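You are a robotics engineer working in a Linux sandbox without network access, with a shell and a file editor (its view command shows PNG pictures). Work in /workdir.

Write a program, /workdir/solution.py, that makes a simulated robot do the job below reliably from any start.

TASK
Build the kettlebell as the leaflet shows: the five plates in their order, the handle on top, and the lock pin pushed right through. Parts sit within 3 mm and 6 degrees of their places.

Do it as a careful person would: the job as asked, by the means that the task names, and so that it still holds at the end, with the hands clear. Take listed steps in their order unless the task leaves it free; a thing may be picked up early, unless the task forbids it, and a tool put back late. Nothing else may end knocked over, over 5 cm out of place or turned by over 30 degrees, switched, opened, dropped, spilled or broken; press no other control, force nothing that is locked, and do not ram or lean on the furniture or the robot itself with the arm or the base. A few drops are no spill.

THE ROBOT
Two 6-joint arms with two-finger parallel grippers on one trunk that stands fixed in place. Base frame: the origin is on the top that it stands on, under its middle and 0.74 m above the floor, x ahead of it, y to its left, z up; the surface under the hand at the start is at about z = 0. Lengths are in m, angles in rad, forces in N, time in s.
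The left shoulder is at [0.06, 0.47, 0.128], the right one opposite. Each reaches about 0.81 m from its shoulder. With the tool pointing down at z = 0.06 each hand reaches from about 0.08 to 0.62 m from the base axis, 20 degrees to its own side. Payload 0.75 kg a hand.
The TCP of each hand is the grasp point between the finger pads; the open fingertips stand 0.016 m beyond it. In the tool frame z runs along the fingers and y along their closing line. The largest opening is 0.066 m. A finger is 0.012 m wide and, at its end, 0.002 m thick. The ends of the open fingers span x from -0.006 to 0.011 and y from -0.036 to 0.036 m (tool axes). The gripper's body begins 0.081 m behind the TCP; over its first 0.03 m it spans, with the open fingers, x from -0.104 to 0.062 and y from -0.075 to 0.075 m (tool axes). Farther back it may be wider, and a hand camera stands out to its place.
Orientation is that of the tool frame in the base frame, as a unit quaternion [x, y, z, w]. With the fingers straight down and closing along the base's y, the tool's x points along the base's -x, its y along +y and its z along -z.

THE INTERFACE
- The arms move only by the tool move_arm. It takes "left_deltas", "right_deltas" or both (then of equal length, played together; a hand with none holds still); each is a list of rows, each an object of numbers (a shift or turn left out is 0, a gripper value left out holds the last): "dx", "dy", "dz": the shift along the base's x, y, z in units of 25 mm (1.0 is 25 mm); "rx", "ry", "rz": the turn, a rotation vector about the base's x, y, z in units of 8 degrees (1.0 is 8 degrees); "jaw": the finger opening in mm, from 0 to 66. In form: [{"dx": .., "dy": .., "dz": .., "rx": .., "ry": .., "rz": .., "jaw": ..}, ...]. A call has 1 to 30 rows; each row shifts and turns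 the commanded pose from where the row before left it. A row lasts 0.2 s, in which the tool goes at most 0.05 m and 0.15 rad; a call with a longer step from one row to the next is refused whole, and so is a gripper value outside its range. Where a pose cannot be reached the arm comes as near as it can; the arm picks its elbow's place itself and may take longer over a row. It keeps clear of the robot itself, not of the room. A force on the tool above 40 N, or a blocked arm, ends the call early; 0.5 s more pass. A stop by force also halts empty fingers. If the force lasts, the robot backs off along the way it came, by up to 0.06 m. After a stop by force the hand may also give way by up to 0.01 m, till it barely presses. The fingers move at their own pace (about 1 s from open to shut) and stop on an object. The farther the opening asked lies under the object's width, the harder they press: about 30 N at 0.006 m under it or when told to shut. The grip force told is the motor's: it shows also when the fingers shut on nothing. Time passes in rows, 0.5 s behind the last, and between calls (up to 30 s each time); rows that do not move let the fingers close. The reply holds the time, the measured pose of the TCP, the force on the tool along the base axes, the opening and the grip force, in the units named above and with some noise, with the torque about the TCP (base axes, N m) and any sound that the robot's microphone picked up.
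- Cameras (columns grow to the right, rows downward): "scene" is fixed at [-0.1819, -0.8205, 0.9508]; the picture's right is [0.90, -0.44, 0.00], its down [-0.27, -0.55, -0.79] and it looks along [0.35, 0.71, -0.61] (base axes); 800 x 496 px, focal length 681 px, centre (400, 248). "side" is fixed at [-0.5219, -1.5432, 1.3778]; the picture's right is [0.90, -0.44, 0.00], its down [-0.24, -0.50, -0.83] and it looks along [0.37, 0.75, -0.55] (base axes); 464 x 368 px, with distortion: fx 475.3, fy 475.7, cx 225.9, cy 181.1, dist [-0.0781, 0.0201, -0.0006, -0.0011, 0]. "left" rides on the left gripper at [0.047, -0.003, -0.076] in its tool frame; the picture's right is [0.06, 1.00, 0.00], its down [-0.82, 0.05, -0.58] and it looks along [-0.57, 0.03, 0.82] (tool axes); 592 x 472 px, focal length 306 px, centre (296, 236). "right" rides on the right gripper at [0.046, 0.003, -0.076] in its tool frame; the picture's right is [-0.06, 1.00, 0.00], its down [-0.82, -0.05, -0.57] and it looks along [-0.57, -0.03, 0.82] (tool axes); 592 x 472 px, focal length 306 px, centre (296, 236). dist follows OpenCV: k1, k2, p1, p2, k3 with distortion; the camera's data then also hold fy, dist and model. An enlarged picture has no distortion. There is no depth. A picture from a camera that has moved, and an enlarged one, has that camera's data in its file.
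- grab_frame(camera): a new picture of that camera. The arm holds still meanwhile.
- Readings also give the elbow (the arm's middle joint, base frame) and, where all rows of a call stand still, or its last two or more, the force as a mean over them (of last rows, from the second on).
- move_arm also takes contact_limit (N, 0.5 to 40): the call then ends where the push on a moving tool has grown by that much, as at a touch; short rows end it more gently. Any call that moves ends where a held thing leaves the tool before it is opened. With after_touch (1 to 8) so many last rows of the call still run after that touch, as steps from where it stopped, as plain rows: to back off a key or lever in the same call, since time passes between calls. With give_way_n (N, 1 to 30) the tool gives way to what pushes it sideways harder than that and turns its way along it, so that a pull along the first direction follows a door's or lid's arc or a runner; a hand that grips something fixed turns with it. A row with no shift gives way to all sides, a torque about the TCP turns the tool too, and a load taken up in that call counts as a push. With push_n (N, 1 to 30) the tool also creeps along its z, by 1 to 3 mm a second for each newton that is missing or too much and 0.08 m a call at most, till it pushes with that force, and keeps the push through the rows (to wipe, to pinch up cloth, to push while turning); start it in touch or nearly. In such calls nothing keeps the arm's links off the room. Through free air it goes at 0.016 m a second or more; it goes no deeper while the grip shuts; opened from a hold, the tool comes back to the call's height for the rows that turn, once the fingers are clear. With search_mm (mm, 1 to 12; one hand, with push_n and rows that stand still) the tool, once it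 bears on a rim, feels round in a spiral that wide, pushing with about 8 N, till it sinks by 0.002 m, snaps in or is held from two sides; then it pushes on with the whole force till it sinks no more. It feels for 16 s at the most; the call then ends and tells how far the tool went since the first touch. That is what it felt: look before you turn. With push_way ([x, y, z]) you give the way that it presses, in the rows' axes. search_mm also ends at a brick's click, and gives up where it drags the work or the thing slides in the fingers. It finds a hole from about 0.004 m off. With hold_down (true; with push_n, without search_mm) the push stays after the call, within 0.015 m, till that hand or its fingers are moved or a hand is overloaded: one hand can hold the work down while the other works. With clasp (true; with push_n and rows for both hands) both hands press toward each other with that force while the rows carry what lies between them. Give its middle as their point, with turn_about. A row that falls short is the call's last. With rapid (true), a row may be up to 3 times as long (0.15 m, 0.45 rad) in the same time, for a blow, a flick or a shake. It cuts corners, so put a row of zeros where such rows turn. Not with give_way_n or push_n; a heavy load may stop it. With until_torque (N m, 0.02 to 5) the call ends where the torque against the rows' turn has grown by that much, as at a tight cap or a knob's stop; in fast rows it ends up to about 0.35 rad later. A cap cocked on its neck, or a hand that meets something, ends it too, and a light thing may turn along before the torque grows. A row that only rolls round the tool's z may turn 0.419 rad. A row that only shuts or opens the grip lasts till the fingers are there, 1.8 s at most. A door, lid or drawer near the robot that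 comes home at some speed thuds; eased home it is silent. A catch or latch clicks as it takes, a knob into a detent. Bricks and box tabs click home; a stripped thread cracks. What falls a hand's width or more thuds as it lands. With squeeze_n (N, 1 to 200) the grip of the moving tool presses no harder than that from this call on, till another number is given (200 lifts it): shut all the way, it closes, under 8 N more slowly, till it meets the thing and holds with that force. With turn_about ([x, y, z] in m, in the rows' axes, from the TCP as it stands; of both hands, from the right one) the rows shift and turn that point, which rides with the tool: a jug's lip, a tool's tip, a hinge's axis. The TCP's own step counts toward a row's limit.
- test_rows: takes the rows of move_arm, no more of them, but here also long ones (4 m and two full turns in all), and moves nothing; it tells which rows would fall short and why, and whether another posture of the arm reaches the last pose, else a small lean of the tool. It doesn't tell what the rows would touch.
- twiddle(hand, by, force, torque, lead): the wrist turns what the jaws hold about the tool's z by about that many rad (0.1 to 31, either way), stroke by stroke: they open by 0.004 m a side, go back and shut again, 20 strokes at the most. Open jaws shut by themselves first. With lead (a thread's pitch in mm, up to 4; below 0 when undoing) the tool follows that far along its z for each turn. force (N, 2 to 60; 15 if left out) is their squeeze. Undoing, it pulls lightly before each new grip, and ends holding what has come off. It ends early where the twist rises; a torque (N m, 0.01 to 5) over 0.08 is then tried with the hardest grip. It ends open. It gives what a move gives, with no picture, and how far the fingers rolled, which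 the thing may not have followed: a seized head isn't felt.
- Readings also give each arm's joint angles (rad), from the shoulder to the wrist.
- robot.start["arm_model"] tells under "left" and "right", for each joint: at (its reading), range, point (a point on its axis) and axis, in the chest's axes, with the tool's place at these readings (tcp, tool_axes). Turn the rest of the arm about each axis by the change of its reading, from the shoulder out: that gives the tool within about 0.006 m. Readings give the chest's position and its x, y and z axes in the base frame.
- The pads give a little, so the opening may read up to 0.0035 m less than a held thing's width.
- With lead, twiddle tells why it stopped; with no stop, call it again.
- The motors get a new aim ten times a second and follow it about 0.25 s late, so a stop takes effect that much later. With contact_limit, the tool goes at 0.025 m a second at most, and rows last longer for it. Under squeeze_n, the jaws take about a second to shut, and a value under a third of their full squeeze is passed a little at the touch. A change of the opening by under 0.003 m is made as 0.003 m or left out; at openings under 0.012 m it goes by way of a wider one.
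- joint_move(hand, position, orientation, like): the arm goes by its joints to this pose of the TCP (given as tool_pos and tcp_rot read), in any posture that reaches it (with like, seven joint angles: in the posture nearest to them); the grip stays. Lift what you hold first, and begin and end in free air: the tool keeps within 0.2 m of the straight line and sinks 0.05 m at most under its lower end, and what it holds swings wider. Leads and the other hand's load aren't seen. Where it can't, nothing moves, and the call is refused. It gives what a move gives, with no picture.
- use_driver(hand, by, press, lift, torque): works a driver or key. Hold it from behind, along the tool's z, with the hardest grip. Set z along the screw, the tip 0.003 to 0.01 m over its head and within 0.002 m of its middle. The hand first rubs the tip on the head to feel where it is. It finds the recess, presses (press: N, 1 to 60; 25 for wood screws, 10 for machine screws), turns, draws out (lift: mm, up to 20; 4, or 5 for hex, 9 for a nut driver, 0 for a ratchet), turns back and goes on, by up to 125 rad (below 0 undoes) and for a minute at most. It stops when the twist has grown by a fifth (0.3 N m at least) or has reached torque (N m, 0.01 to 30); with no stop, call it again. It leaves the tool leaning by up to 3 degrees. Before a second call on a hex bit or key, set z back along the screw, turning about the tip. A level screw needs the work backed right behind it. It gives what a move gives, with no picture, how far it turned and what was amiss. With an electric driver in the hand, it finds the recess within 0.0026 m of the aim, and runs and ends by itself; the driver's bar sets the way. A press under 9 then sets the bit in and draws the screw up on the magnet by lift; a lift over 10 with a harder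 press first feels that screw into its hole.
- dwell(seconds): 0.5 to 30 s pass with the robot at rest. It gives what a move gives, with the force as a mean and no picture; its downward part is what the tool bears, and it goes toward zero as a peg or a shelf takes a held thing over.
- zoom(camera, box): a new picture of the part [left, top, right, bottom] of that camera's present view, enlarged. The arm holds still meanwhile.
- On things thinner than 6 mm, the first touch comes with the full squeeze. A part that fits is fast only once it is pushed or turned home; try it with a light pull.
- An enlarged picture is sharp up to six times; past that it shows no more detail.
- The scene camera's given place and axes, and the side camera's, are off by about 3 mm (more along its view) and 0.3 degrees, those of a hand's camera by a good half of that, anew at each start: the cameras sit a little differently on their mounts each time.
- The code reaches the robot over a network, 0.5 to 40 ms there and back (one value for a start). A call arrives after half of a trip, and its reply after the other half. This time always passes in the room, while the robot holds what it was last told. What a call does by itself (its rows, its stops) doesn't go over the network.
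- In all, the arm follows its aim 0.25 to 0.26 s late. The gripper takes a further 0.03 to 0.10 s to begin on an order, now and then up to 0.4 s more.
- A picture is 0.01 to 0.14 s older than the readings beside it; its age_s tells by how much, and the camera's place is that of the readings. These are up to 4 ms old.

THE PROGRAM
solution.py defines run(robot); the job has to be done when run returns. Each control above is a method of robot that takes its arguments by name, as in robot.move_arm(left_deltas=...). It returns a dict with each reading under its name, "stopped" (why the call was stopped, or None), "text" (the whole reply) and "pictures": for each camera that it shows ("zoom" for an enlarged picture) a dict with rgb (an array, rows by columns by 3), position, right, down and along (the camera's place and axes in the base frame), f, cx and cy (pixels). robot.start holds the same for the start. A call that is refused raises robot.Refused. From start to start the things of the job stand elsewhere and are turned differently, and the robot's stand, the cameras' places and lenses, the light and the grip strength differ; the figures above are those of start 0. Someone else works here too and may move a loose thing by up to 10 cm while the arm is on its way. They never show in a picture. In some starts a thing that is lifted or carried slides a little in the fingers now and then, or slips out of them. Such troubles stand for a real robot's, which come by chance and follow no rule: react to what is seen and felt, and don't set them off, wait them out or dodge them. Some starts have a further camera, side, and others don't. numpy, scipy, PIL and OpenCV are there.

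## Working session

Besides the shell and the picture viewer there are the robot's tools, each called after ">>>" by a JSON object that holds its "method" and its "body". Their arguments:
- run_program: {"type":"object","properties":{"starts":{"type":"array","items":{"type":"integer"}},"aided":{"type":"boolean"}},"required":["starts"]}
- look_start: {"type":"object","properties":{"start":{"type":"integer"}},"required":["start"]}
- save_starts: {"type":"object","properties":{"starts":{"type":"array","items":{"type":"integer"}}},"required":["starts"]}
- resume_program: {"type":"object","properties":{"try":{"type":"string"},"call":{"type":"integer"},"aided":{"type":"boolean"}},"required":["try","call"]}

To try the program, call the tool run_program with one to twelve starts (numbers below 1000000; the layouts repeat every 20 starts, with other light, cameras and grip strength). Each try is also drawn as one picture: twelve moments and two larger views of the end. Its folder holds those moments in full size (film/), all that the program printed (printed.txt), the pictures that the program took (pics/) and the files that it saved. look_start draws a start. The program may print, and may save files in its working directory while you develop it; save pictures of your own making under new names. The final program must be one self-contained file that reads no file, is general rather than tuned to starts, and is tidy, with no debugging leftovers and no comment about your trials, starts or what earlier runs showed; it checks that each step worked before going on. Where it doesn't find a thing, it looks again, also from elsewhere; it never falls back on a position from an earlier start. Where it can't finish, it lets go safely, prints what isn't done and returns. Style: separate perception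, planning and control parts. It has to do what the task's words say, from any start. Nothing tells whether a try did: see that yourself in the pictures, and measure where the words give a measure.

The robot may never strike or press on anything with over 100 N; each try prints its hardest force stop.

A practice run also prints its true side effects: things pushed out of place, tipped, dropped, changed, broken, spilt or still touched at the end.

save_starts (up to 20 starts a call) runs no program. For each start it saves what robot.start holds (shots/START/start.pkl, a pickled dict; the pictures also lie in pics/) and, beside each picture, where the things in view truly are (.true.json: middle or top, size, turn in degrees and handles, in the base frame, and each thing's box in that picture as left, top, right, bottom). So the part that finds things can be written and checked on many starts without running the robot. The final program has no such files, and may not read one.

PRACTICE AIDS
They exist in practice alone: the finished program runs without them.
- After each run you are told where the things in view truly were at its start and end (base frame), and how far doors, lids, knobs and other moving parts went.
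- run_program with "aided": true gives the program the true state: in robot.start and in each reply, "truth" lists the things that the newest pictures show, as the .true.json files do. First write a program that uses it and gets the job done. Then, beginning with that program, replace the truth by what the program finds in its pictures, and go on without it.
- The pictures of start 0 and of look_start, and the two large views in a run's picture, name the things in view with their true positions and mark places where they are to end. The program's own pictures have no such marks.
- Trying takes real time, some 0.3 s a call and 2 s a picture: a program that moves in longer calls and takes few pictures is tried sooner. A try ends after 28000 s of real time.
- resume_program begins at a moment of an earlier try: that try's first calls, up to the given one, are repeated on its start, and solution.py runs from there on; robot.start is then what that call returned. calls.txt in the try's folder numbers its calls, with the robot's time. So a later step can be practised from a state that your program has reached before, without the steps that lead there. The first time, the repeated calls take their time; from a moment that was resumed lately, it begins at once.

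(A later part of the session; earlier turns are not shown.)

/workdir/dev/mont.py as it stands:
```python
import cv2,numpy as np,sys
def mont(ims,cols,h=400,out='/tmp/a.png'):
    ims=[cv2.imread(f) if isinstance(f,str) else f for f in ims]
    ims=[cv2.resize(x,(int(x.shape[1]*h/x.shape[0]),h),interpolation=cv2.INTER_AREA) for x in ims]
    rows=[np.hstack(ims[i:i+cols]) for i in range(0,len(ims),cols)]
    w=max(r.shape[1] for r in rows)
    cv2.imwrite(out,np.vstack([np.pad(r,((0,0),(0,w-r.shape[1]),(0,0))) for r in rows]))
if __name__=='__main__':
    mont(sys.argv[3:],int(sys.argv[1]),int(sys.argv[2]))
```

```bash
cd /workdir && cat src/g_arm.py src/h_bench.py
```

```text
# ----------------------------------------------------------------------------------------------
# Control: one arm
# ----------------------------------------------------------------------------------------------

class Setback(Exception):
    """A step didn't work; a fresh look and another try may mend it."""


def row_for(step):
    values = np.r_[step[:3] / (25 * MM), step[3:] / (8 * DEG)]
    return dict(zip(("dx", "dy", "dz", "rx", "ry", "rz"), map(float, values)))


class Arm:
    """Moves one arm along joint readings, making up for the sag and the friction of its joints."""

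    FRICTION = np.array([2, 12, 5.5, 3, 3, 3]) * 1e-3  # rad by which a moving joint trails its command
    SAG = np.array([0, -14, -5, 0, -2, 0]) * 1e-3      # rad by which the command has to lead against gravity

    def __init__(self, robot, hand, on_reply):
        self.robot, self.hand, self.on_reply, start = robot, hand, on_reply, robot.start
        chest = pose(start["chest position"], Rotation.from_matrix(np.array(start["chest axes"]).T).as_matrix())
        self.chain = Chain(start["arm_model"][hand], chest)
        self.take(start)
        self.lens = View(start["pictures"][hand])
        self.chain.mount = inv(self.chain.linkage(self.q)[0]) @ self.lens.frame
        self.command, self.sag, self.drag = self.q + self.SAG, self.SAG, np.zeros(6)
        self.load = None

    def take(self, reply):
        """Takes in the readings. The tool's pose is read more finely than the joints are."""
        def reading(name):
            return np.array(reply[f"{self.hand}_{name}"])
        joints = reading("joint angles")[self.chain.used]
        finer = self.chain.solve(pose(reading("tool_pos"), Rotation.from_quat(reading("tcp_rot")).as_matrix()), joints)
        self.q = finer if finer is not None and np.abs(finer - joints).max() < 0.03 else joints
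        self.force, self.opening = reading("contact_force"), float(reading("grip_width"))

    @property
    def tool(self):
        return self.chain.true_tool(self.q)

    @property
    def held(self):
        """The load, in the base frame."""
        return Thing(self.load.kind, self.tool @ self.load.frame)

    @property
    def bodies(self):
        return arm_bodies(self.chain, self.q, self.opening)

    def send(self, rows, **options):
        reply = self.robot.move_arm(**{f"{self.hand}_deltas": rows}, **options)
        self.on_reply(reply)
        if reply["stopped"]: log('    STOP', self.hand, reply["t"], reply["stopped"], self.force, self.opening)  # dev
        if 'ound' in reply["text"] or 'hear' in reply["text"]: log('    TEXT', [l for l in reply["text"].split('\n') if 'ound' in l or 'hear' in l])  # dev
        return reply["stopped"]

    def commands_for(self, path):
        """The joint commands that lead through a path, each within one row's step of the last."""
        commands, drag = [self.command], self.drag
        for before, after in zip([self.q, *path], path):
            drag = np.clip(drag + 10 * (after - before), -self.FRICTION, self.FRICTION)
            goal = after + self.sag + drag
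            distance, angle = gap_between(*(self.chain.linkage(q)[0] for q in (commands[-1], goal)))
            commands += list(np.linspace(commands[-1], goal, 2 + int(max(distance / 0.04, angle / 0.12)))[1:])
        return commands

    def follow(self, path, touching=False, **options):
        """Goes through the joint readings, one a row. Gives why it was stopped, or None."""
        commands, before, stopped = self.commands_for(path), self.q, None
        tools = [self.chain.linkage(q)[0] for q in commands]
        rows = [row_for(step_between(start, end)) for start, end in zip(tools, tools[1:])]
        for first in range(0, len(rows), 30):
            stopped = stopped or self.send(rows[first:first + 30], **options)
        self.command = commands[-1]
        if stopped:
            log('      at', self.q * 57.3, 'to', path[-1] * 57.3, 'n', len(rows), [np.round((c - self.q) * 57.3, 1) for c in commands[:9:2]])  # dev
            self.command = self.q if "measured" in stopped else self.nearest_command(commands)
        moved = self.q - before if len(path) < 2 or stopped else path[-1] - path[-2]
        self.drag = np.where(np.abs(moved) > 2e-3, np.sign(moved) * self.FRICTION,
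                             np.clip(self.command - self.q - self.sag, -self.FRICTION, self.FRICTION))
        if not stopped and not touching:
            self.sag = np.clip(self.command - self.q - self.drag, self.SAG - 0.025, self.SAG + 0.025)
            self.command = self.q + self.sag + self.drag
        if self.load is not None and self.opening < WIDTHS[self.load.kind] - 8 * MM:
            kind, self.load = self.load.kind, None
            raise Setback(f"the {kind} part slipped out of the {self.hand} hand")
        return stopped

    def nearest_command(self, commands):
        """A stop leaves the command on the rows' line, as far along as the tool got."""
        line = through(self.chain, commands, 0.5 * MM)
        here = self.chain.linkage(self.q)[0][:3, 3]
        return min(line, key=lambda q: np.linalg.norm(self.chain.linkage(q)[0][:3, 3] - here))

    def travel(self, corners):
        """Goes through free air, starting and ending gently."""
        dense = through(self.chain, [self.q, *corners], 2 * MM)
        count = 3 + len(dense) // 11
        shares = np.sin(np.linspace(0, np.pi / 2, count + 1)[1:]) ** 2
        return self.follow(dense[np.round(shares * (len(dense) - 1)).astype(int)])

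    def glide(self, tool, spacing=10 * MM, **options):
        """Takes the tool straight to a pose. Gives why it didn't get there, or None."""
        path = straight(self.chain, self.tool, tool, self.q, spacing)
        return "out of reach" if path is None else self.follow(path[1:], **options)

    def grip(self):
        self.send([{"jaw": 0.0}])

    def open_to(self, opening):
        if abs(self.opening - opening) > 3 * MM:
            self.send([{"jaw": float(opening / MM)}])

    def box_round(self, points):
        """The part of this hand's picture that shows these points."""
        pixels, size = self.lens.pixels(apply(inv(self.chain.true_camera(self.q)), points)), self.lens.size
        half = size / 2 * np.clip(((np.ptp(pixels, axis=0) + 24) / size).max(), 1 / 6, 1)
        middle = np.clip((pixels.min(axis=0) + pixels.max(axis=0)) / 2, half, size - half)
        return [int(value) for value in np.r_[middle - half, middle + half]]

    def look(self, points=None):
        """A picture of this hand's camera, enlarged on some points if given, placed where the camera truly is."""
        if points is None:
            view = View(self.robot.grab_frame(camera=self.hand)["pictures"][self.hand])
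        else:
            view = View(self.robot.zoom(camera=self.hand, box=self.box_round(points))["pictures"]["zoom"])
        view.frame, view.blockers = self.chain.true_camera(self.q), [(finger_shape(self.opening), self.tool)]
        return view


# ----------------------------------------------------------------------------------------------
# Control: both arms at the table, getting about and looking
# ----------------------------------------------------------------------------------------------

REST = np.array([0.25, -0.45, 1.7, 0.0, 1.7, 0.0])
CLOSE_LOOK = 8 * MM


class Bench:
    """Takes the arms round each other and the things, and keeps the inventory up to date."""

    def __init__(self, robot):
        self.robot = robot
        self.arms = {hand: Arm(robot, hand, self.take) for hand in ("left", "right")}
        self.chains = {hand: arm.chain for hand, arm in self.arms.items()}
        self.stock = Inventory([chain.shoulder for chain in self.chains.values()])
        self.scene_error = np.zeros(3)

    def take(self, reply):
        for arm in self.arms.values():
            arm.take(reply)

    def other(self, arm):
        return self.arms["right" if arm.hand == "left" else "left"]

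    def nearest_first(self, place):
        return sorted(self.arms.values(), key=lambda arm: np.linalg.norm(arm.chain.shoulder - place))

    def space(self, arm, extra=()):
        other = self.other(arm)
        obstacles = [*self.stock.bodies(), *other.bodies, *([other.held.body] if other.load else []), *extra]
        return Space(arm.chain, obstacles, arm.opening, arm.load)

    def go(self, arm, goals):
        """Travels to the first of some postures to which there is a free way."""
        for _ in range(3):
            space = self.space(arm)
            way = next(filter(None, (space.route(arm.q, q) for q in goals if q is not None)), None)
            if way is None:
                raise Setback(f"the {arm.hand} arm finds no free way")
            if not arm.travel(way):
                return
            if np.linalg.norm(arm.force) > 15:
                break
        raise Setback(f"the {arm.hand} arm was stopped on its way")

    def park(self, *arms):
        for arm in sorted(arms or self.arms.values(), key=lambda arm: -arm.tool[2, 3]):
            if np.abs(arm.q - REST).max() > 0.1:
                self.go(arm, [REST])

    def look(self, arm, points=None):
        view = arm.look(points)
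        view.blockers += self.other(arm).bodies
        return view

    def look_from_afar(self):
        view = View(self.robot.grab_frame(camera="scene")["pictures"]["scene"])
        view.frame = shifted(view.frame, -self.scene_error)
        view.blockers = [body for arm in self.arms.values() for body in arm.bodies]
        return view

    def look_at(self, place, distances=(0.27, 0.34), elevation=75 * DEG):
        """A view of a place on the table from the nearer hand that gets there, or None."""
        points = place * (1, 1, 0) + circle(Z * 15 * MM, Z, 30 * MM, 8)
        for arm in self.nearest_first(place):
            self.park(self.other(arm))
            choice = best_vantages(self.space(arm), points, [t.body for t in self.stock.kettlebell],
                                   distances, elevation)
            if choice:
                self.go(arm, choice[:3])
                return self.look(arm)
        return None

    def sweep(self, near):
        """Views of the whole table: from afar, then from the hands, beginning near a place."""
        self.park()
        yield self.look_from_afar()
        places = [np.array([x, y, 0]) for x in (0.1, 0.28, 0.46) for y in (-0.36, -0.12, 0.12, 0.36)]
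        for place in [near, *sorted(places, key=lambda place: np.linalg.norm(place - near))]:
            view = self.look_at(place, (0.38, 0.45))
            if view:
                yield view

    def find_base(self):
        for view in self.sweep(X * 0.3):
            fits = [sight_base(view, guess, []) for guess in candidates("base", view, self.stock.bodies())]
            fits = [fit for fit in fits if fit]
            if fits:
                frame = max(fits, key=lambda fit: fit.support * np.sqrt(fit.count)).frame
                return Thing("base", standing(*frame[:2, 3], heading(frame)))
        raise Setback("the kettlebell's base is nowhere to be seen")

    def take_bearings(self):
        """Finds the base, learns each arm's errors from views of it, and then finds the other things."""
        stock, chains, sightings = self.stock, list(self.chains.values()), []
        stock.base, stock.loose = None, []
        stock.base = base = self.find_base()
        stock.loose = [Thing("fence", pose(X * (base.place[0] + 0.14)))]
        for arm in self.arms.values():
            self.park(self.other(arm))
            choice = vantages(self.space(arm), apply(base.frame, Z * 0.04), (0.2, 0.26, 0.33, 0.4))
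            for q in most_varied(choice, 7) if choice else ():
                if self.space(arm).route(arm.q, q):
                    self.go(arm, [q])
                    sightings.append(Sighting(arm.chain, self.look(arm), arm.q))
                    sightings[-1].measure(base.frame)
                    base.frame = calibrate(chains, sightings, base.frame)
        for sighting in sightings:
            sighting.measure(base.frame)
        base.frame = calibrate(chains, sightings, base.frame)
        if any(sum(s.chain is chain and s.seen is not None for s in sightings) < 3 for chain in chains):
            raise Setback("the hands' cameras don't show the base well enough")
        self.park()
        scene = self.look_from_afar()
        fit = refine("base", base.frame, scene, slack=np.r_[[20 * MM] * 3, [0.2 * DEG] * 3], off_by=30 * MM)
        if fit:
            self.scene_error += fit.frame[:3, 3] - base.place
            scene.frame = shifted(scene.frame, base.place - fit.frame[:3, 3])
        stock.loose = []
        for view in [scene] + [sighting.calibrated_view() for sighting in sightings]:
            stock.update(view)
        log('bearings', six(base.frame), self.scene_error * 1000, [(t.kind, six(t.frame)[[0, 1, 2, 5]], np.round(t.doubt * 1000)) for t in stock.loose])  # dev

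    def find(self, kind, near):
        """The loose parts of a kind, each looked at from close by."""
        views = self.sweep(near)
        for _ in range(20):
            for thing in self.stock.of_kind(kind):
                if thing.doubt > CLOSE_LOOK and thing in self.stock.loose:
                    self.inspect(thing)
            if self.stock.of_kind(kind):
                return self.stock.of_kind(kind)
            view = next(views, None)
            if view is None:
                break
            self.stock.update(view)
            log('  sweep', [(t.kind, six(t.frame)[[0, 1, 2, 5]]) for t in self.stock.of_kind(kind)])  # dev
        raise Setback(f"the {kind} part is nowhere to be seen")

    def inspect(self, thing):
        view = self.look_at(thing.place)
        if view:
            self.stock.update(view, thing)
            log('  inspect', thing.kind, six(thing.frame), [(six(t.frame), np.round(t.doubt * 1000)) for t in self.stock.of_kind(thing.kind)])  # dev

    def post_watch(self, arm, seat):
        """Brings the free hand's camera to where it sees the other hand put a part on its seat."""
        watcher, grasp = self.other(arm), inv(arm.load.frame)
        watcher.open_to(OPEN)
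        tools = (seat.before(seat.depth) @ grasp, seat.frame @ grasp, seat.frame @ grasp @ pose(-Z * RETREAT))
        postures = [q for q in (arm.chain.reach(tool) for tool in tools) if q is not None]
        working = [body for q in postures for body in arm_bodies(arm.chain, q, OPEN)]
        points = apply(seat.before(seat.depth), key_points(arm.load.kind))
        blockers = arm_bodies(arm.chain, postures[0], arm.opening) + [t.body for t in self.stock.built]
        choice = best_vantages(self.space(watcher, working), points, blockers, (0.26, 0.32, 0.38), 24 * DEG)
        if choice:
            self.go(watcher, choice[:5])

    def gauge(self, thing, arm, watched=True):
        """The pose of a part in or just before a hand, from its own camera and the watching one; or None."""
        stock, tool = self.stock, arm.tool if arm.load else None
        others = [other.body for other in stock.loose if other is not thing]
        fits = [sight_part(thing, self.look(arm), stock.kettlebell, others, tool, watched)]
        if watched:
            guess = Thing(thing.kind, fits[0].frame if fits[0] else thing.frame)
            points = np.vstack([apply(t.frame, part_skin(t.kind)) for t in (guess, stock.base)])
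            fits.append(sight_part(guess, self.look(self.other(arm), points), stock.kettlebell, others, tool, True))
        fits = [fit for fit in fits if fit]
        return blend(fits) if fits else None
```

```bash
cd /workdir && cat src/i_job.py src/c_track.py
```

```text
# ----------------------------------------------------------------------------------------------
# Control: the job
# ----------------------------------------------------------------------------------------------

TRIES_PER_PART = 8
SIDE_STEPS = np.array([(0, 0), (0, 0), (0, 0), (1.2, 0), (-1.2, 0), (0, 1.2), (0, -1.2),
                       (1.8, 1.8), (-1.8, -1.8), (1.8, -1.8), (-1.8, 1.8)]) * MM


class Builder:
    """Puts the parts on, one after the other."""

    def __init__(self, robot):
        self.bench = Bench(robot)
        self.stock = self.bench.stock
        self.last_seen = X * 0.3

    def build(self):
        self.persist(self.bench.take_bearings)
        while len(self.stock.built) < len(ORDER):
            self.persist(functools.partial(self.add_part, len(self.stock.built)))
        self.bench.park()

    def persist(self, action):
        for attempt in range(TRIES_PER_PART):
            try:
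                if attempt:
                    self.clear_hands()
                return action()
            except Setback as setback:
                print(f"Setback: {setback}.")
                log(f"SETBACK: {setback}.")  # dev
                last = setback
        raise last

    def add_part(self, step):
        kind, seat = ORDER[step], seat_for(step, self.stock.base.frame)
        log('STEP', step, kind)  # dev
        for _ in range(3):
            plan = self.plan(self.bench.find(kind, self.last_seen), seat)
            arm = self.bench.arms[plan.hand]
            log('  plan', plan.hand, round(plan.cost, 2), 'source', six(plan.source), 'grasp', six(plan.grasp), 'depth', plan.seat.depth)  # dev
            self.take(arm, plan)
            if plan.seat.depth > 0:
                return self.fit(arm, seat)
            self.set_down(arm, [plan.seat])
        raise Setback(f"the {kind} part doesn't get within reach of its seat")

    def plan(self, things, seat):
        bench = self.bench
        for planner in (plan_transfer, plan_relay):
            plans = []
            for thing in things:
                obstacles = {hand: self.stock.bodies(thing) + arm_bodies(bench.other(arm).chain, REST, OPEN)
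                             for hand, arm in bench.arms.items()}
                plans.append(planner(bench.chains, obstacles, thing, seat))
            if any(plans):
                return min(filter(None, plans), key=lambda plan: plan.cost)
        for thing in things:
            thing.doubt = np.inf
        raise Setback(f"no hand can take the {things[0].kind} part as it lies")

    def take(self, arm, plan):
        """Closes in on a part, looking again at each stage, and grips it."""
        bench, thing, source = self.bench, plan.thing, plan.source
        self.last_seen, thing.doubt = thing.place, np.inf
        bench.park(bench.other(arm))
        arm.open_to(opening_for(thing.kind))
        bench.go(arm, [arm.chain.reach(source @ plan.grasp @ pose(-Z * APPROACH))])
        for stages in ((45 * MM, 28 * MM), (14 * MM, 5 * MM, 0), ()):
            fit = refine(thing.kind, source, bench.look(arm), self.stock.bodies(thing), 2 * GRIP_SLACK, 8 * MM)
            log('    hover', fit and (st6(step_between(source, fit.frame)), round(fit.support, 2), fit.count))  # dev
            if fit is None or np.any(np.array(gap_between(fit.frame, source)) > ((12 * MM, 12 * DEG) if stages else (4 * MM, 8 * DEG))):
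                raise Setback(f"the {thing.kind} part isn't where it was")
            source = fit.frame
            for back in stages:
                stopped = arm.glide(source @ plan.grasp @ pose(-Z * back), 5 * MM, contact_limit=15)
                log('    down', round(back * 1000), st6(step_between(source @ plan.grasp @ pose(-Z * back), arm.tool)), arm.force)  # dev
                if stopped and back > 5 * MM:
                    raise Setback(f"the {arm.hand} hand met something on its way to the {thing.kind} part")
        if (inv(source @ plan.grasp) @ arm.tool)[2, 3] < -1.5 * MM:
            arm.glide(source @ plan.grasp, contact_limit=15)
        arm.grip()
        log('    grip', arm.opening, st6(step_between(source @ plan.grasp, arm.tool)), arm.force)  # dev
        if abs(arm.opening - WIDTHS[thing.kind] + 1 * MM) > 4 * MM:
            raise Setback(f"the {arm.hand} hand didn't get hold of the {thing.kind} part")
        self.stock.loose.remove(thing)
        arm.load = Thing(thing.kind, inv(arm.tool) @ source)
        if not plan.seat.guides(source):
            arm.glide(shifted(arm.tool, Z * LIFT))
        self.gauge_load(arm, watched=False)

    def gauge_load(self, arm, watched=True):
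        frame = self.bench.gauge(arm.held, arm, watched)
        log('    gauge', None if frame is None else st6(step_between(arm.held.frame, frame)))  # dev
        if frame is not None:
            arm.load.frame = inv(arm.tool) @ frame

    def carry(self, arm, seats):
        """Brings the load to the entrance of the first of some seats that this grasp serves for."""
        kind, bench = arm.load.kind, self.bench
        space = Space(arm.chain, self.stock.bodies() + bench.other(arm).bodies, opening_for(kind))
        for seat in seats:
            cost, seat = best_seat(space, kind, seat, inv(arm.load.frame))
            if np.isfinite(cost):
                bench.go(arm, [arm.chain.reach(seat.entrance @ inv(arm.load.frame))])
                return seat
        raise Setback(f"the {kind} part can't be put down as it is held")

    def fit(self, arm, seat):
        """Puts the load on its seat, lets go and checks that it sits there."""
        kind = arm.load.kind
        seat = seat.nearest(kind, arm.held.frame) if seat.guides(arm.held.frame) else self.carry(arm, [seat])
        self.bench.post_watch(arm, seat)
        self.insert(arm, seat)
        thing = self.release(arm)
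        frame = self.bench.gauge(thing, arm)
        if frame is None:
            raise Setback(f"the {kind} part doesn't show on its seat")
        distance, angle = gap_between(seat.nearest(kind, frame).frame, frame)
        log('  SEATED', kind, st6(step_between(seat.frame, frame)))  # dev
        if distance > 2.3 * MM or angle > 4.5 * DEG:
            raise Setback(f"the {kind} part doesn't sit right")
        self.stock.loose.remove(thing)
        self.stock.built.append(Thing(kind, frame))

    def insert(self, arm, seat):
        """Lines the load up by sight and slides it home; where it catches, draws back and tries again."""
        sideways = np.array([axis for axis in seat.frame[:3, :3].T if abs(axis @ seat.way) < 0.5])
        for side_step in SIDE_STEPS:
            self.gauge_load(arm)
            if self.slide(arm, replace(seat, frame=shifted(seat.frame, side_step @ sideways))):
                return
            self.withdraw(arm, seat)
        raise Setback(f"the {arm.load.kind} part doesn't go on")

    def withdraw(self, arm, seat):
        back = seat.remaining(seat.entrance) - seat.remaining(arm.held.frame)
        arm.glide(shifted(arm.tool, -seat.way * back), 4 * MM)

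    def slide(self, arm, seat):
        """Moves the load along the seat's way in short steps till something resists. Tells if it is home."""
        aim, free = seat.remaining(arm.held.frame), []
        while aim > -12 * MM:
            clear = aim - seat.depth
            aim -= 4 * MM if clear > -14 * MM or aim < 14 * MM else 10 * MM
            stopped = arm.glide(seat.before(aim) @ inv(arm.load.frame), 3 * MM, touching=clear < 6 * MM)
            if 4 * MM < clear <= 8 * MM:
                self.gauge_load(arm)
            resistance = -arm.force @ seat.way
            log('    in', round(aim * 1000), round((aim - seat.depth) * 1000), st6(step_between(seat.before(aim), arm.held.frame)), arm.force, arm.opening)  # dev
            if stopped or (len(free) >= 2 and clear < 4 * MM and resistance > np.median(free[-4:]) + (25 if arm.load.kind == 'pin' and aim < 20 * MM else 7)):
                break
            free.append(resistance)
        return seat.remaining(arm.held.frame) < 2.5 * MM

    def release(self, arm):
        """Eases off, opens the fingers and draws them back. Gives the part, entered as a loose one."""
        arm.glide(arm.tool, touching=True)
        thing, arm.load = replace(arm.held, doubt=np.inf), None
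        self.stock.loose.append(thing)
        self.last_seen = thing.place
        arm.open_to(opening_for(thing.kind))
        arm.glide(arm.tool @ pose(-Z * RETREAT), 5 * MM)
        return thing

    def set_down(self, arm, seats):
        self.slide(arm, self.carry(arm, seats))
        self.release(arm)

    def clear_hands(self):
        """Puts down what is held and takes both hands away."""
        for arm in self.bench.arms.values():
            if arm.load is not None:
                self.bench.park(self.bench.other(arm))
                self.gauge_load(arm, watched=False)
                spare = spare_seats(arm.load.kind, arm.held.place, self.stock.bodies())
                self.set_down(arm, itertools.islice(spare, 200))
            else:
                arm.open_to(min(OPEN, arm.opening + 22 * MM))
            if self.bench.space(arm).gap(arm.q) < FREE_GAP:
                arm.glide(arm.tool @ pose(-Z * RETREAT))
        self.bench.park()


def run(robot):
    LOG.append(open('out.txt', 'w', buffering=1))  # dev
    builder = Builder(robot)
    try:
        builder.build()
        print("The kettlebell is built.")
    except Setback as setback:
        print(f"Not done: {setback}. Still missing: {', '.join(ORDER[len(builder.stock.built):])}.")
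        try:
            builder.clear_hands()
        except Setback as further:
            print(f"The hands aren't clear: {further}.")

# ----------------------------------------------------------------------------------------------
# Perception: pictures, and the fit of a part's outline to the edges in them
# ----------------------------------------------------------------------------------------------

# Mixes of red, green and blue that fall from the inside of an outline to its outside.
TONES = {
    "teal": (-1.0, 0.55, 0.45), "yellow": (0.55, 0.45, -1.0), "red": (1.0, -0.55, -0.45),
    "orange": (1.0, -0.2, -0.8), "dark": (-0.33, -0.34, -0.33), "light": (0.33, 0.34, 0.33),
}


class View:
    """A picture with its camera; `frame` takes camera coordinates to the base frame."""

    def __init__(self, picture):
        axes = np.array([picture["right"], picture["down"], picture["along"]]).T
        self.frame = pose(picture["position"], Rotation.from_matrix(axes).as_matrix())
        self.f = float(picture["f"])
        self.centre = np.array([picture["cx"], picture["cy"]], float)
        self.rgb = np.asarray(picture["rgb"], np.float32)
        self.size = np.array(self.rgb.shape[1::-1])
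        self.blockers = []
        self.hsv = None

    @property
    def eye(self):
        return self.frame[:3, 3]

    def pixels(self, points):
        """Where points given in camera coordinates show."""
        return self.centre + self.f * points[..., :2] / np.maximum(points[..., 2:], 1e-3)

    def project(self, points):
        return self.pixels(apply(inv(self.frame), points))

    def inside(self, pixels, border=0):
        return ((pixels > border) & (pixels < self.size - border)).all(axis=-1)

    def sample(self, pixels):
        grid = (pixels - 0.5).astype(np.float32)
        return cv2.remap(self.rgb, grid[..., 0], grid[..., 1], cv2.INTER_LINEAR, borderMode=cv2.BORDER_REPLICATE)


@dataclass
class Outline:
    """Points along a part's visible edges (part frame), with the outward way in the picture."""
    points: np.ndarray
    normals: np.ndarray
    tones: np.ndarray

    def only(self, keep):
        return Outline(self.points[keep], self.normals[keep], self.tones[keep])


def along_ring(ring, view, in_camera, spacing):
    """Evenly spaced points on a closed convex ring and their outward normals in the picture."""
    closed = np.vstack([ring, ring[:1]])
    way = np.r_[0, np.cumsum(np.linalg.norm(np.diff(closed, axis=0), axis=1))]
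    count = max(16, int(way[-1] / spacing))
    at = (np.arange(count) + 0.5) * way[-1] / count
    points = np.c_[tuple(np.interp(at, way, closed[:, i]) for i in range(3))]
    corners = view.pixels(apply(in_camera, closed))
    sides = np.diff(corners, axis=0)
    sense = np.sign(np.sum(corners[:-1, 0] * sides[:, 1] - corners[:-1, 1] * sides[:, 0]))
    normals = unit(np.c_[sides[:, 1], -sides[:, 0]]) * sense
    return points, normals[np.searchsorted(way, at) - 1]


def hidden(viewpoint, points, blockers, margin):
    """Which points (base frame) lie behind one of the (shape, pose) blockers."""
    result = np.zeros(len(points), bool)
    for shape, frame in blockers:
        eye = apply(inv(frame), viewpoint)
        rays = apply(inv(frame), points) - eye
        for solid in shape.solids:
            result |= solid.entry(eye, rays, margin) < 1
    return result


def outline_of(shape, frame, view, blockers=()):
    in_camera = inv(view.frame) @ frame
    eye = inv(in_camera)[:3, 3]
    spacing = np.clip(4 * np.linalg.norm(eye) / view.f, 0.5 * MM, 6 * MM)
    points, normals, tones, owners = [np.zeros((0, 3))], [np.zeros((0, 2))], [], []
    for index, solid in enumerate(shape.solids):
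        corners = apply(in_camera, solid.vertices)
        if solid.tone is None or corners[:, 2].min() < 5 * MM:
            continue
        hull = cv2.convexHull(view.pixels(corners).astype(np.float32), returnPoints=False)[:, 0]
        ring, outward = along_ring(solid.vertices[hull], view, in_camera, spacing)
        points.append(ring), normals.append(outward)
        tones += [solid.tone] * len(ring)
        owners += [index] * len(ring)
    for rim in shape.rims:
        if unit(eye - rim.points.mean(axis=0)) @ rim.facing > 0.25:
            ring, outward = along_ring(rim.points, view, in_camera, spacing / 2)
            points.append(ring), normals.append(-outward)
            tones += [rim.tone] * len(ring)
            owners += [-1] * len(ring)
    outline = Outline(np.vstack(points), np.vstack(normals), np.array(tones))
    keep = view.inside(view.pixels(apply(in_camera, outline.points)), 3)
    outline, owners = outline.only(keep), np.array(owners, int)[keep]
    keep = ~hidden(view.eye, apply(frame, outline.points), [*view.blockers, *blockers], 1.5 * MM)
    rays = outline.points - eye
    short_of_face = 1 - 2 * MM / np.linalg.norm(rays, axis=1)
    for index, solid in enumerate(shape.solids):
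        entry = solid.entry(eye, rays, 0.3 * MM)
        merges = (outline.tones == solid.tone) & (owners >= 0) & np.isfinite(entry)
        keep &= (owners == index) | ~(merges | (entry < short_of_face))
    return outline.only(keep)


def find_edges(view, pixels, outline, reach):
    """Offset along each normal to the best edge within reach, and how strong that edge is."""
    offsets = np.arange(-reach - 3, reach + 3.1, 0.5)
    colours = view.sample(pixels[:, None] + offsets[:, None] * outline.normals[:, None])
    slopes = -gaussian_filter1d(colours, 1.8, axis=1, order=1, mode="nearest") * 2
    mixes = np.array([TONES.get(tone, TONES["light"]) for tone in outline.tones]).reshape(-1, 3)
    fall = np.einsum("nkc,nc->nk", slopes, mixes)
    steel = outline.tones == "steel"
    fall[steel] = np.linalg.norm(slopes[steel], axis=2) / np.sqrt(3)
    peaks = (fall >= np.roll(fall, 1, axis=1)) & (fall > np.roll(fall, -1, axis=1)) & (np.abs(offsets) <= reach)
    score = np.where(peaks, np.sqrt(np.maximum(fall, 0)) * (1 - 0.5 * (offsets / reach) ** 2), 0)
    best = np.clip(score.argmax(axis=1), 1, len(offsets) - 2)
    rows = np.arange(len(best))
    before, peak, after = fall[rows, best - 1], fall[rows, best], fall[rows, best + 1]
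    fraction = (before - after) / np.minimum(2 * (before - 2 * peak + after), -1e-6)
    return offsets[best] + 0.5 * np.clip(fraction, -1, 1), np.where(score[rows, best] > 0, peak, 0)


@dataclass
class Fit:
    frame: np.ndarray
    support: float  # share of the outline that lies on an edge
    count: int      # outline points that do
    spread: np.ndarray = None  # covariance of a step of the pose


def edge_equations(shape, frame, view, blockers, reach, edges=None):
    """Finds the edges near a posed shape. Gives its outline, the edges' places and their weights."""
    outline = outline_of(shape, frame, view, blockers)
    if len(outline.points) == 0:
        return outline, np.zeros((0, 2)), np.zeros(0)
    pixels = view.project(apply(frame, outline.points))
    offsets, strength = find_edges(view, pixels, outline, reach)
    return outline, pixels + offsets[:, None] * outline.normals, np.clip((strength - 1.0) / 4.0, 0, 1)


def misses(frame, view, outline, edges):
    """How far the edges lie from the outline (pixels), and its change with a step of the pose."""
    world = apply(frame, outline.points)
    camera = apply(inv(view.frame), world)
    miss = np.sum((edges - view.pixels(camera)) * outline.normals, axis=1)
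    slant = np.sum(outline.normals * camera[:, :2], axis=1) / camera[:, 2]
    gradient = (np.c_[outline.normals, -slant] * view.f / camera[:, 2:]) @ view.frame[:3, :3].T
    return miss, np.c_[gradient, np.cross(world - frame[:3, 3], gradient)]


def fit_pose(pieces, guess, views, slack, reaches=(12, 6, 3, 2), blockers=()):
    """Fits a rigid group of (shape, pose in the group) pieces to the edges in the views.

    slack: how far the pose may be from the guess, as six standard deviations (m and rad, base axes).
    """
    frame, stiffness = guess, np.diag(1 / np.square(slack))
    support, count = 0.0, 0
    for reach in reaches:
        found = []
        for view, (index, (shape, place)) in itertools.product(views, enumerate(pieces)):
            others = [(s, frame @ p) for i, (s, p) in enumerate(pieces) if i != index]
            outline, edges, weights = edge_equations(shape, frame @ place, view, [*blockers, *others], reach)
            outline.points = apply(place, outline.points)
            found.append((view, outline, edges, weights))
        weights = np.concatenate([f[3] for f in found])
        if len(weights) < 12:
            return Fit(frame, 0.0, 0)
        for width in np.geomspace(reach, max(reach / 3, 0.8), 5):
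            miss, slope = (np.concatenate(a) for a in zip(*(misses(frame, *f[:3]) for f in found)))
            weight = weights / (1 + (miss / width) ** 2) ** 2 / max(1.0, width) ** 2
            normal = slope.T @ (slope * weight[:, None]) + stiffness
            pull = slope.T @ (weight * miss) - stiffness @ step_between(guess, frame)
            frame = nudged(frame, np.linalg.solve(normal, pull))
        good = (np.abs(miss) < 1.2) & (weights > 0.1)
        support, count = good.mean(), int(good.sum())
    return Fit(frame, support, count, np.linalg.inv(normal))
```

```bash
cd /workdir && cat src/d_find.py; cat dev/tplan.py; cat dev/lib.py; ls dev runs shots
```

```text
# ----------------------------------------------------------------------------------------------
# Perception: finding the parts
# ----------------------------------------------------------------------------------------------

WORK_AREA = ((-0.09, 0.72), (-0.58, 0.62))
ON_TABLE = np.array([20 * MM, 20 * MM, 5 * MM, 1 * DEG, 1 * DEG, 10 * DEG])


def area_grid(spacing):
    xs, ys = (np.arange(low, high, spacing) for low, high in WORK_AREA)
    return np.array([(x, y, 0.0) for x in xs for y in ys])


def balanced_hsv(view):
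    """Hue in degrees, saturation, and brightness as a multiple of the bare table's."""
    if view.hsv is None:
        pixels = view.project(area_grid(0.02))
        pixels = pixels[view.inside(pixels)].astype(int)
        colours = view.rgb[pixels[:, 1], pixels[:, 0]] if len(pixels) > 30 else view.rgb.reshape(-1, 3)[::97]
        grey = colours[np.ptp(colours, axis=1) < 0.27 * colours.max(axis=1) + 1]
        level = grey.mean(axis=1)
        bright = level > 0.55 * np.percentile(level, 90)
        white = np.median(grey[bright], axis=0)
        view.hsv = cv2.cvtColor(cv2.GaussianBlur(view.rgb / white, (0, 0), 0.7).astype(np.float32), cv2.COLOR_RGB2HSV)
    return view.hsv


def colour_mask(view, kind):
    hue, saturation, value = np.moveaxis(balanced_hsv(view), 2, 0)
    if kind in ("base", "handle"):
        return (value < 0.62) & (saturation < 0.4)
    if kind == "leaflet":
        return (value > 1.12) & (saturation < 0.25)
    middle, width, least = {"teal": (178, 22, 0.33), "yellow": (45, 11, 0.55), "red": (0, 11, 0.45),
                            "pin": (21, 10, 0.55)}[kind]
    return (np.abs((hue - middle + 180) % 360 - 180) < width) & (saturation > least) & (value > 0.25)


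def open_mask(view, blockers):
    """Pixels that none of the blockers covers."""
    covered = np.zeros(view.rgb.shape[:2], np.uint8)
    for shape, frame in [*view.blockers, *blockers]:
        for solid in shape.solids:
            corners = apply(inv(view.frame) @ frame, solid.vertices)
            if corners[:, 2].max() > 0.01:
                cv2.fillConvexPoly(covered, cv2.convexHull(view.pixels(corners).astype(np.int32)), 1)
    return covered == 0


def probes(kind):
    """Points that lie within a part, and points beside it, in the part's frame."""
    if kind in PLATE_LENGTHS:
        length = PLATE_LENGTHS[kind]
        inner = [(x, y, 8) for x in np.linspace(-length / 2 + 9, length / 2 - 9, 6) for y in (-19, 19)]
        outer = rounded_rectangle(length + 26, 82, 28, 6, 2)
    elif kind == "base":
        inner = [(x, y, 12) for x in (-42, -20, 20, 42) for y in (-28, 0, 28)]
        outer = rounded_rectangle(140, 112, 40, 10, 2)
    elif kind == "handle":
        inner = [solid.middle / MM for solid in SHAPES[kind].solids[1:]] + [(-22, 0, 105), (22, 0, 105)]
        inner += [(x, y, 14) for x in (-38, 0, 38) for y in (-18, 18)]
        outer = [(x, y, z) for x, z in ((-98, 85), (98, 85), (-72, 10), (72, 10)) for y in (-15, 15)]
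        outer += [(x, 0, z) for x in (-30, 0, 30) for z in (68, 136)] + [(0, -50, 5), (0, 50, 5)]
    elif kind == "pin":
        inner = [(x, y, 0) for x in (-23, -14, -5) for y in (-5, 5)]
        outer = [(x, y, 0) for x in (-24, -4) for y in (-22, 22)] + [(-42, 0, 0), (14, 0, 0)]
    else:
        def on_board(pairs):
            return [(0.485 * up, across, 0.875 * up) for across, up in pairs]
        across, ups = np.linspace(-190, 190, 9), np.linspace(20, 280, 6)
        inner = on_board([(a, u) for a in across for u in (12, 292)] + [(a, u) for a in (-200, 200) for u in ups])
        outer = on_board([(a, 320) for a in across] + [(a, u) for a in (-228, 228) for u in ups])
        outer += [(-18, a, 0) for a in across]
    return np.array(inner) * MM, np.array(outer) * MM


def rest_poses(kind):
    """The ways in which a part may rest on the table, with its origin above (0, 0)."""
    half_turn, full_turn = np.arange(0, np.pi, 15 * DEG), np.arange(0, 2 * np.pi, 15 * DEG)
    if kind == "leaflet":
        rests = [(np.eye(4), np.arange(-24, 25, 4) * DEG)]
    elif kind == "pin":
        rests = [(pose(Z * 17 * MM, turn(-Y * 13 * DEG)), full_turn), (pose(Z * 11 * MM), full_turn)]
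    elif kind == "handle":
        rests = [(np.eye(4), half_turn), (pose(Z * 32 * MM, turn(X * 101 * DEG)), full_turn)]
    else:
        rests = [(np.eye(4), half_turn)]
    return [spin(Z, yaw) @ rest for rest, yaws in rests for yaw in yaws]


def probe_scores(view, mask, clear, inner, outer):
    """How well the probes of each candidate (first axis) agree with the colour mask."""
    shares = []
    for points in (inner, outer):
        pixels = view.project(points)
        columns, rows = np.moveaxis(np.clip(pixels, 0, view.size - 1).astype(int), -1, 0)
        seen = view.inside(pixels) & clear[rows, columns]
        shares.append(((mask[rows, columns] & seen).sum(axis=-1), seen.sum(axis=-1), points.shape[-2]))
    (hits, seen, total), (stray, seen_beside, total_beside) = shares
    return (hits / np.maximum(seen, 0.6 * total) * np.minimum(1, 2.5 * seen_beside / total_beside)
            - stray / np.maximum(seen_beside, 1))


def candidates(kind, view, blockers):
    """Rough poses of a kind of part in one view, the likeliest first."""
    mask, clear = colour_mask(view, kind), open_mask(view, blockers)
    inner, outer = probes(kind)
    places = area_grid({"pin": 5 * MM, "leaflet": 12 * MM}.get(kind, 8 * MM))
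    if kind != "leaflet":
        near = cv2.dilate((mask & clear).astype(np.uint8), np.ones((3, 3), np.uint8)) > 0
        pixels = view.project(places[:, None] + np.array([(0, 0, 12), (16, 0, 12), (-16, 0, 12), (0, 16, 12),
                                                          (0, -16, 12)]) * MM)
        columns, rows = np.moveaxis(np.clip(pixels, 0, view.size - 1).astype(int), -1, 0)
        places = places[(near[rows, columns] & view.inside(pixels)).any(axis=1)]
    else:
        places = places[places[:, 0] > 0.25]
    if len(places) == 0:
        return []
    rests = rest_poses(kind)
    scores = np.array([probe_scores(view, mask, clear, places[:, None] + apply(rest, inner),
                                    places[:, None] + apply(rest, outer)) for rest in rests])
    found = []
    while len(found) < 4 and scores.max() > 0.45:
        rest, place = np.unravel_index(scores.argmax(), scores.shape)
        found.append(shifted(rests[rest], places[place]))
        scores[:, np.linalg.norm(places - places[place], axis=1) < 0.04] = 0
    return found


def colour_share(kind, frame, view, blockers):
    """Share of the visible probes within the part that have its colour."""
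    points = apply(frame, probes(kind)[0])
    pixels = view.project(points)
    pixels = pixels[view.inside(pixels) & ~hidden(view.eye, points, [*view.blockers, *blockers], 0)].astype(int)
    return colour_mask(view, kind)[pixels[:, 1], pixels[:, 0]].mean() if len(pixels) >= 3 else 0.0


def refine(kind, guess, view, blockers=(), slack=ON_TABLE, off_by=10 * MM):
    """The part's pose near the guess, or None where the picture doesn't bear it out."""
    reach = np.clip(off_by * view.f / np.linalg.norm(guess[:3, 3] - view.eye), 5, 40)
    reaches = np.round(np.geomspace(reach, 2, 2 + int(np.log2(reach))))
    fit = fit_pose([(SHAPES[kind], np.eye(4))], guess, [view], slack, reaches, blockers)
    enough = fit.support > (0.5 if kind == "leaflet" else 0.65) and fit.count >= 20
    return fit if enough and colour_share(kind, fit.frame, view, blockers) > 0.7 else None


def pin_guesses(frame):
    """The knob alone doesn't tell where the pin points: all rest poses about the knob's middle."""
    middle = apply(frame, -X * KNOB_LENGTH / 2)
    return [shifted(rest, (middle - apply(rest, -X * KNOB_LENGTH / 2)) * (1, 1, 0)) for rest in rest_poses("pin")]


def edge_score(kind, frame, view, blockers):
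    weights = edge_equations(SHAPES[kind], frame, view, blockers, 5)[2]
    return weights.sum() / max(len(weights), 1)


def best_fit(kind, guesses, view, blockers, **options):
    fits = [refine(kind, guess, view, blockers, **options) for guess in guesses]
    return max(filter(None, fits), key=lambda fit: fit.support, default=None)


def detect(kind, view, blockers, known=()):
    """All parts of a kind that one view shows, the best seen first. known: poses to try as well."""
    fits = [refine(kind, guess, view, blockers) for guess in known]
    for guess in candidates(kind, view, blockers):
        guesses = [guess]
        if kind == "pin":
            guesses = sorted(pin_guesses(guess), key=lambda g: -edge_score(kind, g, view, blockers))[:8]
        fits.append(best_fit(kind, guesses, view, blockers))
    return sorted(filter(None, fits), key=lambda fit: -fit.support * np.sqrt(fit.count))


def sight_base(view, expected, blockers):
    """The base as a hand's camera shows it while that camera's pose is still some degrees off."""
    slack = np.array([30 * MM, 30 * MM, 15 * MM, 5 * DEG, 5 * DEG, 10 * DEG])
    best = refine("base", expected, view, blockers, slack, 5 * MM)
    if best is None or best.support < 0.93:
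        near = [most_alike("base", guess, expected) for guess in candidates("base", view, blockers)
                if gap_between(guess, expected)[0] < 0.09]
        leaning = [nudged(guess, np.r_[0, 0, 0, lean * 4 * DEG]) for guess in near for lean in (0 * X, X, -X, Y, -Y)]
        again = best_fit("base", leaning, view, blockers, slack=slack, off_by=12 * MM)
        best = max(filter(None, (best, again)), key=lambda fit: fit.support, default=None)
    return best if best and best.support > 0.85 and best.count > 60 else None


def plain_to_see(thing, view, blockers):
    """Whether a view would show most of a thing, and large enough to tell."""
    points = apply(thing.frame, probes(thing.kind)[0])
    seen = view.inside(view.project(points), 8) & ~hidden(view.eye, points, [*view.blockers, *blockers], 4 * MM)
    size = np.ptp(view.project(points), axis=0).max()
    return seen.mean() > 0.8 and size > (12 if thing.kind == "pin" else 35)


def doubt_at(view, place):
    """How far off a view may locate a thing on the table."""
    ray = place - view.eye
    return 0.015 * (ray @ ray) / abs(ray[2])


def grounded(kind, frame):
    """The pose shifted onto the table, where the part is seen in it or just above it."""
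    lowest = min(apply(frame, solid.vertices)[:, 2].min() for solid in SHAPES[kind].solids)
    return shifted(frame, -Z * lowest) if lowest < 7 * MM else frame


class Inventory:
    """What is known to be on the table."""

    def __init__(self, shoulders):
        self.base, self.loose, self.built = None, [], []
        self.fixtures = [Thing("trunk", np.eye(4))] + [Thing("pedestal", pose(at * (1, 1, 0))) for at in shoulders]

    @property
    def kettlebell(self):
        return [self.base, *self.built] if self.base else []

    def bodies(self, but=None):
        return [thing.body for thing in self.fixtures + self.loose + self.kettlebell if thing is not but]

    def of_kind(self, kind):
        return [thing for thing in self.loose if thing.kind == kind]

    def lacks(self, kind):
        wanted = ORDER[len(self.built):].count(kind) if kind in ORDER else 1
        return len(self.of_kind(kind)) < wanted

    def outdated(self, thing, view):
        """Whether a view tells better where a thing is, or shows that it has gone."""
        others = self.bodies(thing)
        if thing.kind == "leaflet" or not plain_to_see(thing, view, others):
            return False
        return (doubt_at(view, thing.place) < max(thing.doubt, 8 * MM)
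                or colour_share(thing.kind, thing.frame, view, others) < 0.3)

    def update(self, view, target=None):
        """Corrects the things that the view shows, forgets those that have gone and adds new ones."""
        for kind in ("leaflet", "handle", "pin", *PLATE_LENGTHS):
            outdated = [thing for thing in self.of_kind(kind) if thing is target or self.outdated(thing, view)]
            self.loose = [thing for thing in self.loose if thing not in outdated]
            if self.lacks(kind):
                for fit in detect(kind, view, self.bodies(), [thing.frame for thing in outdated]):
                    self.admit(Thing(kind, grounded(kind, fit.frame), doubt_at(view, fit.frame[:3, 3])))

    def admit(self, thing):
        known = self.of_kind(thing.kind)
        if self.lacks(thing.kind) and all(np.linalg.norm(thing.place - other.place) > 0.04 for other in known):
            self.loose.append(thing)
            if thing.kind == "pin" and thing.frame[2, 0] > 0.15:
                cradle = Thing("cradle", standing(*thing.place[:2], heading(thing.frame)))
                self.fixtures = [other for other in self.fixtures if other.kind != "cradle"] + [cradle]


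# ----------------------------------------------------------------------------------------------
# Perception: where a part is against the kettlebell
# ----------------------------------------------------------------------------------------------

ARM_SLACK = np.r_[[1.0 * MM] * 3, [0.3 * DEG] * 3]
GRIP_SLACK = np.r_[[5 * MM] * 3, [5 * DEG] * 3]


def carried_over(spread, lever):
    """The covariance of a rigid step, as it shows at a point that far from its origin."""
    shift = np.eye(6)
    shift[:3, 3:] = np.cross(np.eye(3), lever).T
    return shift @ spread @ shift.T


def slipped_poses(frame, tool):
    """Poses into which a held part may have slid between the fingers."""
    held = inv(tool) @ frame
    return [tool @ pose(shift) @ spin(Y, swing * DEG) @ held
            for shift in (0 * X, 6 * MM * Z, 10 * MM * X, -10 * MM * X) for swing in (0, 12, -12, 28, -28)]


def sight_part(thing, view, kettlebell, others, tool, anchored):
    """A part's pose as a view shows it, with the camera's pose taken from the kettlebell where that shows."""
    base = kettlebell[0].frame
    pieces = [(SHAPES[piece.kind], inv(base) @ piece.frame) for piece in kettlebell if piece.kind not in PLATE_LENGTHS]
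    plates = [piece.body for piece in kettlebell if piece.kind in PLATE_LENGTHS]
    reach = max(3.0, 3 * MM * view.f / np.linalg.norm(base[:3, 3] - view.eye))
    anchor = fit_pose(pieces, base, [view], 2 * ARM_SLACK, np.round(np.geomspace(reach, 2, 4)),
                      [thing.body, *plates, *others])
    move, spread = np.eye(4), np.diag(ARM_SLACK ** 2)
    if anchored and anchor.support > 0.8 and anchor.count > 80:
        ray = unit(thing.place - view.eye)
        move, spread = anchor.frame @ inv(base), carried_over(anchor.spread, thing.place - base[:3, 3])
        spread[:3, :3] += np.outer(ray, ray) * (0.8 * MM) ** 2
    blockers = [(shape, move @ piece) for shape, piece in (p.body for p in kettlebell)] + others
    fit = refine(thing.kind, move @ thing.frame, view, blockers, GRIP_SLACK, 4 * MM)
    if (fit is None or fit.support < 0.85) and tool is not None:
        guesses = slipped_poses(move @ thing.frame, tool) + ([fit.frame] if fit else [])
        fit = best_fit(thing.kind, guesses, view, blockers, slack=GRIP_SLACK, off_by=6 * MM)
    if fit:
        fit.frame = inv(move) @ fit.frame
        fit.spread = fit.spread + spread + np.diag(np.r_[[0.15 * MM] * 3, [0.1 * DEG] * 3] ** 2)
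        log('      sight', thing.kind, 'anchor %.2f %d' % (anchor.support, anchor.count), st6(step_between(base, anchor.frame)), 'part %.2f %d' % (fit.support, fit.count), st6(step_between(thing.frame, fit.frame)), 'sd', st6(np.sqrt(np.diag(fit.spread))))  # dev
    return fit


def blend(fits):
    """The pose that several fits of it agree on best."""
    first, weights = fits[0].frame, [np.linalg.inv(fit.spread) for fit in fits]
    pull = sum(weight @ step_between(first, fit.frame) for weight, fit in zip(weights, fits))
    return nudged(first, np.linalg.solve(sum(weights), pull))
exec(open('/workdir/dev/lib.py').read())
import time
def layout(s):
    W=[Thing(k,T) for k,T in world_items(s)]
    W+=[Thing('leaflet',standing(*t['centre'][:2],np.radians(t['yaw']+90))@pose((-.096,0,0))) for t in truth(s) if t['name']=='leaflet']
    return W
if __name__=='__main__':
  for s in range(int(sys.argv[1]),20,2):
    st=pickle.load(open(f'shots/{s}/start.pkl','rb')); W=layout(s)
    chains={h:Chain(st['arm_model'][h],pose(st['chest position'])) for h in('left','right')}
    bs=[t for t in W if t.kind=='base']
    if not bs: print(s,'no base'); continue
    base=bs[0]
    fix=[Thing('trunk',np.eye(4))]+[Thing('pedestal',pose((.06,y,0))) for y in(.47,-.47)]+[Thing('cradle',pose(t.place*(1,1,0))) for t in W if t.kind=='pin']
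    line=f'{s} base {base.place[:2]}'; t0=time.time()
    for step,k in enumerate(ORDER):
        seat=seat_for(step,base.frame); c=[]
        for t in W:
            if t.kind==k and t.place[2]<.02:
                ob=[o.body for o in W+fix if o is not t]
                c.append((plan_transfer(chains,{'left':ob,'right':ob},t,seat),t))
        if not c: line+=f' | {k} unseen'; W.append(Thing(k,seat.frame)); continue
        p,t=min(c,key=lambda a:a[0].cost if a[0] else 99)
        if p is None: line+=f' | {k} NONE {t.place[:2]}'
        else: line+=f' | {k[:2]} {p.hand[0]} {p.cost:.2f} t{tilt_of(p.seat.frame@p.grasp@DOWN)/DEG:.0f}'
        t.frame=seat.frame
    print(line,'%.1fs'%(time.time()-t0),flush=True)
import glob, json, pickle, sys, os
for _f in sorted(glob.glob('/workdir/src/*.py')): exec(compile(open(_f).read(),_f,'exec'))
sys.path.insert(0,'/workdir/dev')
from mont import mont
np.set_printoptions(precision=2,suppress=True,linewidth=170)
def loadpic(path):
    d=json.load(open(path.replace('.png','.json'))); d={k:(np.array(v) if isinstance(v,list) else v) for k,v in d.items()}
    d['rgb']=cv2.imread(path)[:,:,::-1].copy(); return d
def draw(view,items,scale=1,gain=1.0,blockers=(),im=None):
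    if im is None:
        im=(255*(view.rgb[:,:,::-1]/255)**gain).astype(np.uint8); im=cv2.resize(im,None,fx=scale,fy=scale,interpolation=cv2.INTER_CUBIC)
    for i,(s,T) in enumerate(items):
        o=outline_of(s,T,view,[x for j,x in enumerate(items) if j!=i]+list(blockers))
        for u in view.project(apply(T,o.points)): cv2.circle(im,(int((u[0]*scale-.5)*16),int((u[1]*scale-.5)*16)),14,(255,0,255),-1,cv2.LINE_AA,4)
    return im
def truth(i):
    T={}
    for f in glob.glob(f'/workdir/shots/{i%20}/pics/*.true.json'):
        for t in json.load(open(f))['things']: T[(t['name'],tuple(t['centre']))]=t
    return list(T.values())
def six(T): return np.r_[T[:3,3]*1000,np.degrees(rotvec(T))]
def tool_of(r,hand): return pose(r[hand+'_tool_pos'],Rotation.from_quat(r[hand+'_tcp_rot']).as_matrix())
def world_items(s):
    out=[]
    for t in truth(s):
        n=t['name']; k=n.split()[0] if 'plate' in n else n.split()[-1]
        if k=='leaflet': continue
        if k=='pin': out.append([k,pose(t['centre'],turn(-Y*13*DEG))@pose((-0.017,0,0))]); continue
        out.append([k,standing(*t['centre'][:2],np.radians(t['yaw']))])
    return out
def hullmask(view,shape,T):
    m=np.zeros(view.rgb.shape[:2],np.uint8); ys,xs=np.mgrid[0:m.shape[0]:2,0:m.shape[1]:2]
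    P=view.frame[:3,3]+view.rays(np.c_[xs.ravel(),ys.ravel()]+.5)
    return cv2.resize(hidden(view,P,[(shape,T)],0).reshape(xs.shape).astype(np.uint8),m.shape[::-1])
dev:
build.py
camfit.py
fit0.py
kin.py
lagtest.py
lib.py
mont.py
probe_head.py
shapefit.py
t.py
t2.py
t3.py
t4.py
tinv.py
tplan.py
x1.py
x2.py
x3.py
x4.py
x5.py
x6.py

runs:
002_start1
003_start0
004_start2
004_start4
004_start9
005_start17
005_start3
005_start6
006_start9
007_start23
007_start9
008_start0
008_start3
009_start0
009_start3
010_start3
011_start2
011_start3
012_start0
012_start1
012_start11
012_start12
012_start14
012_start2
012_start4
012_start5
012_start7
012_start8
013_start0
014_start0
015_start0
016_start0
016_start3
017_start0
017_start9

shots:
0
1
10
11
12
13
14
15
16
17
18
19
2
3
4
5
6
7
8
9
```

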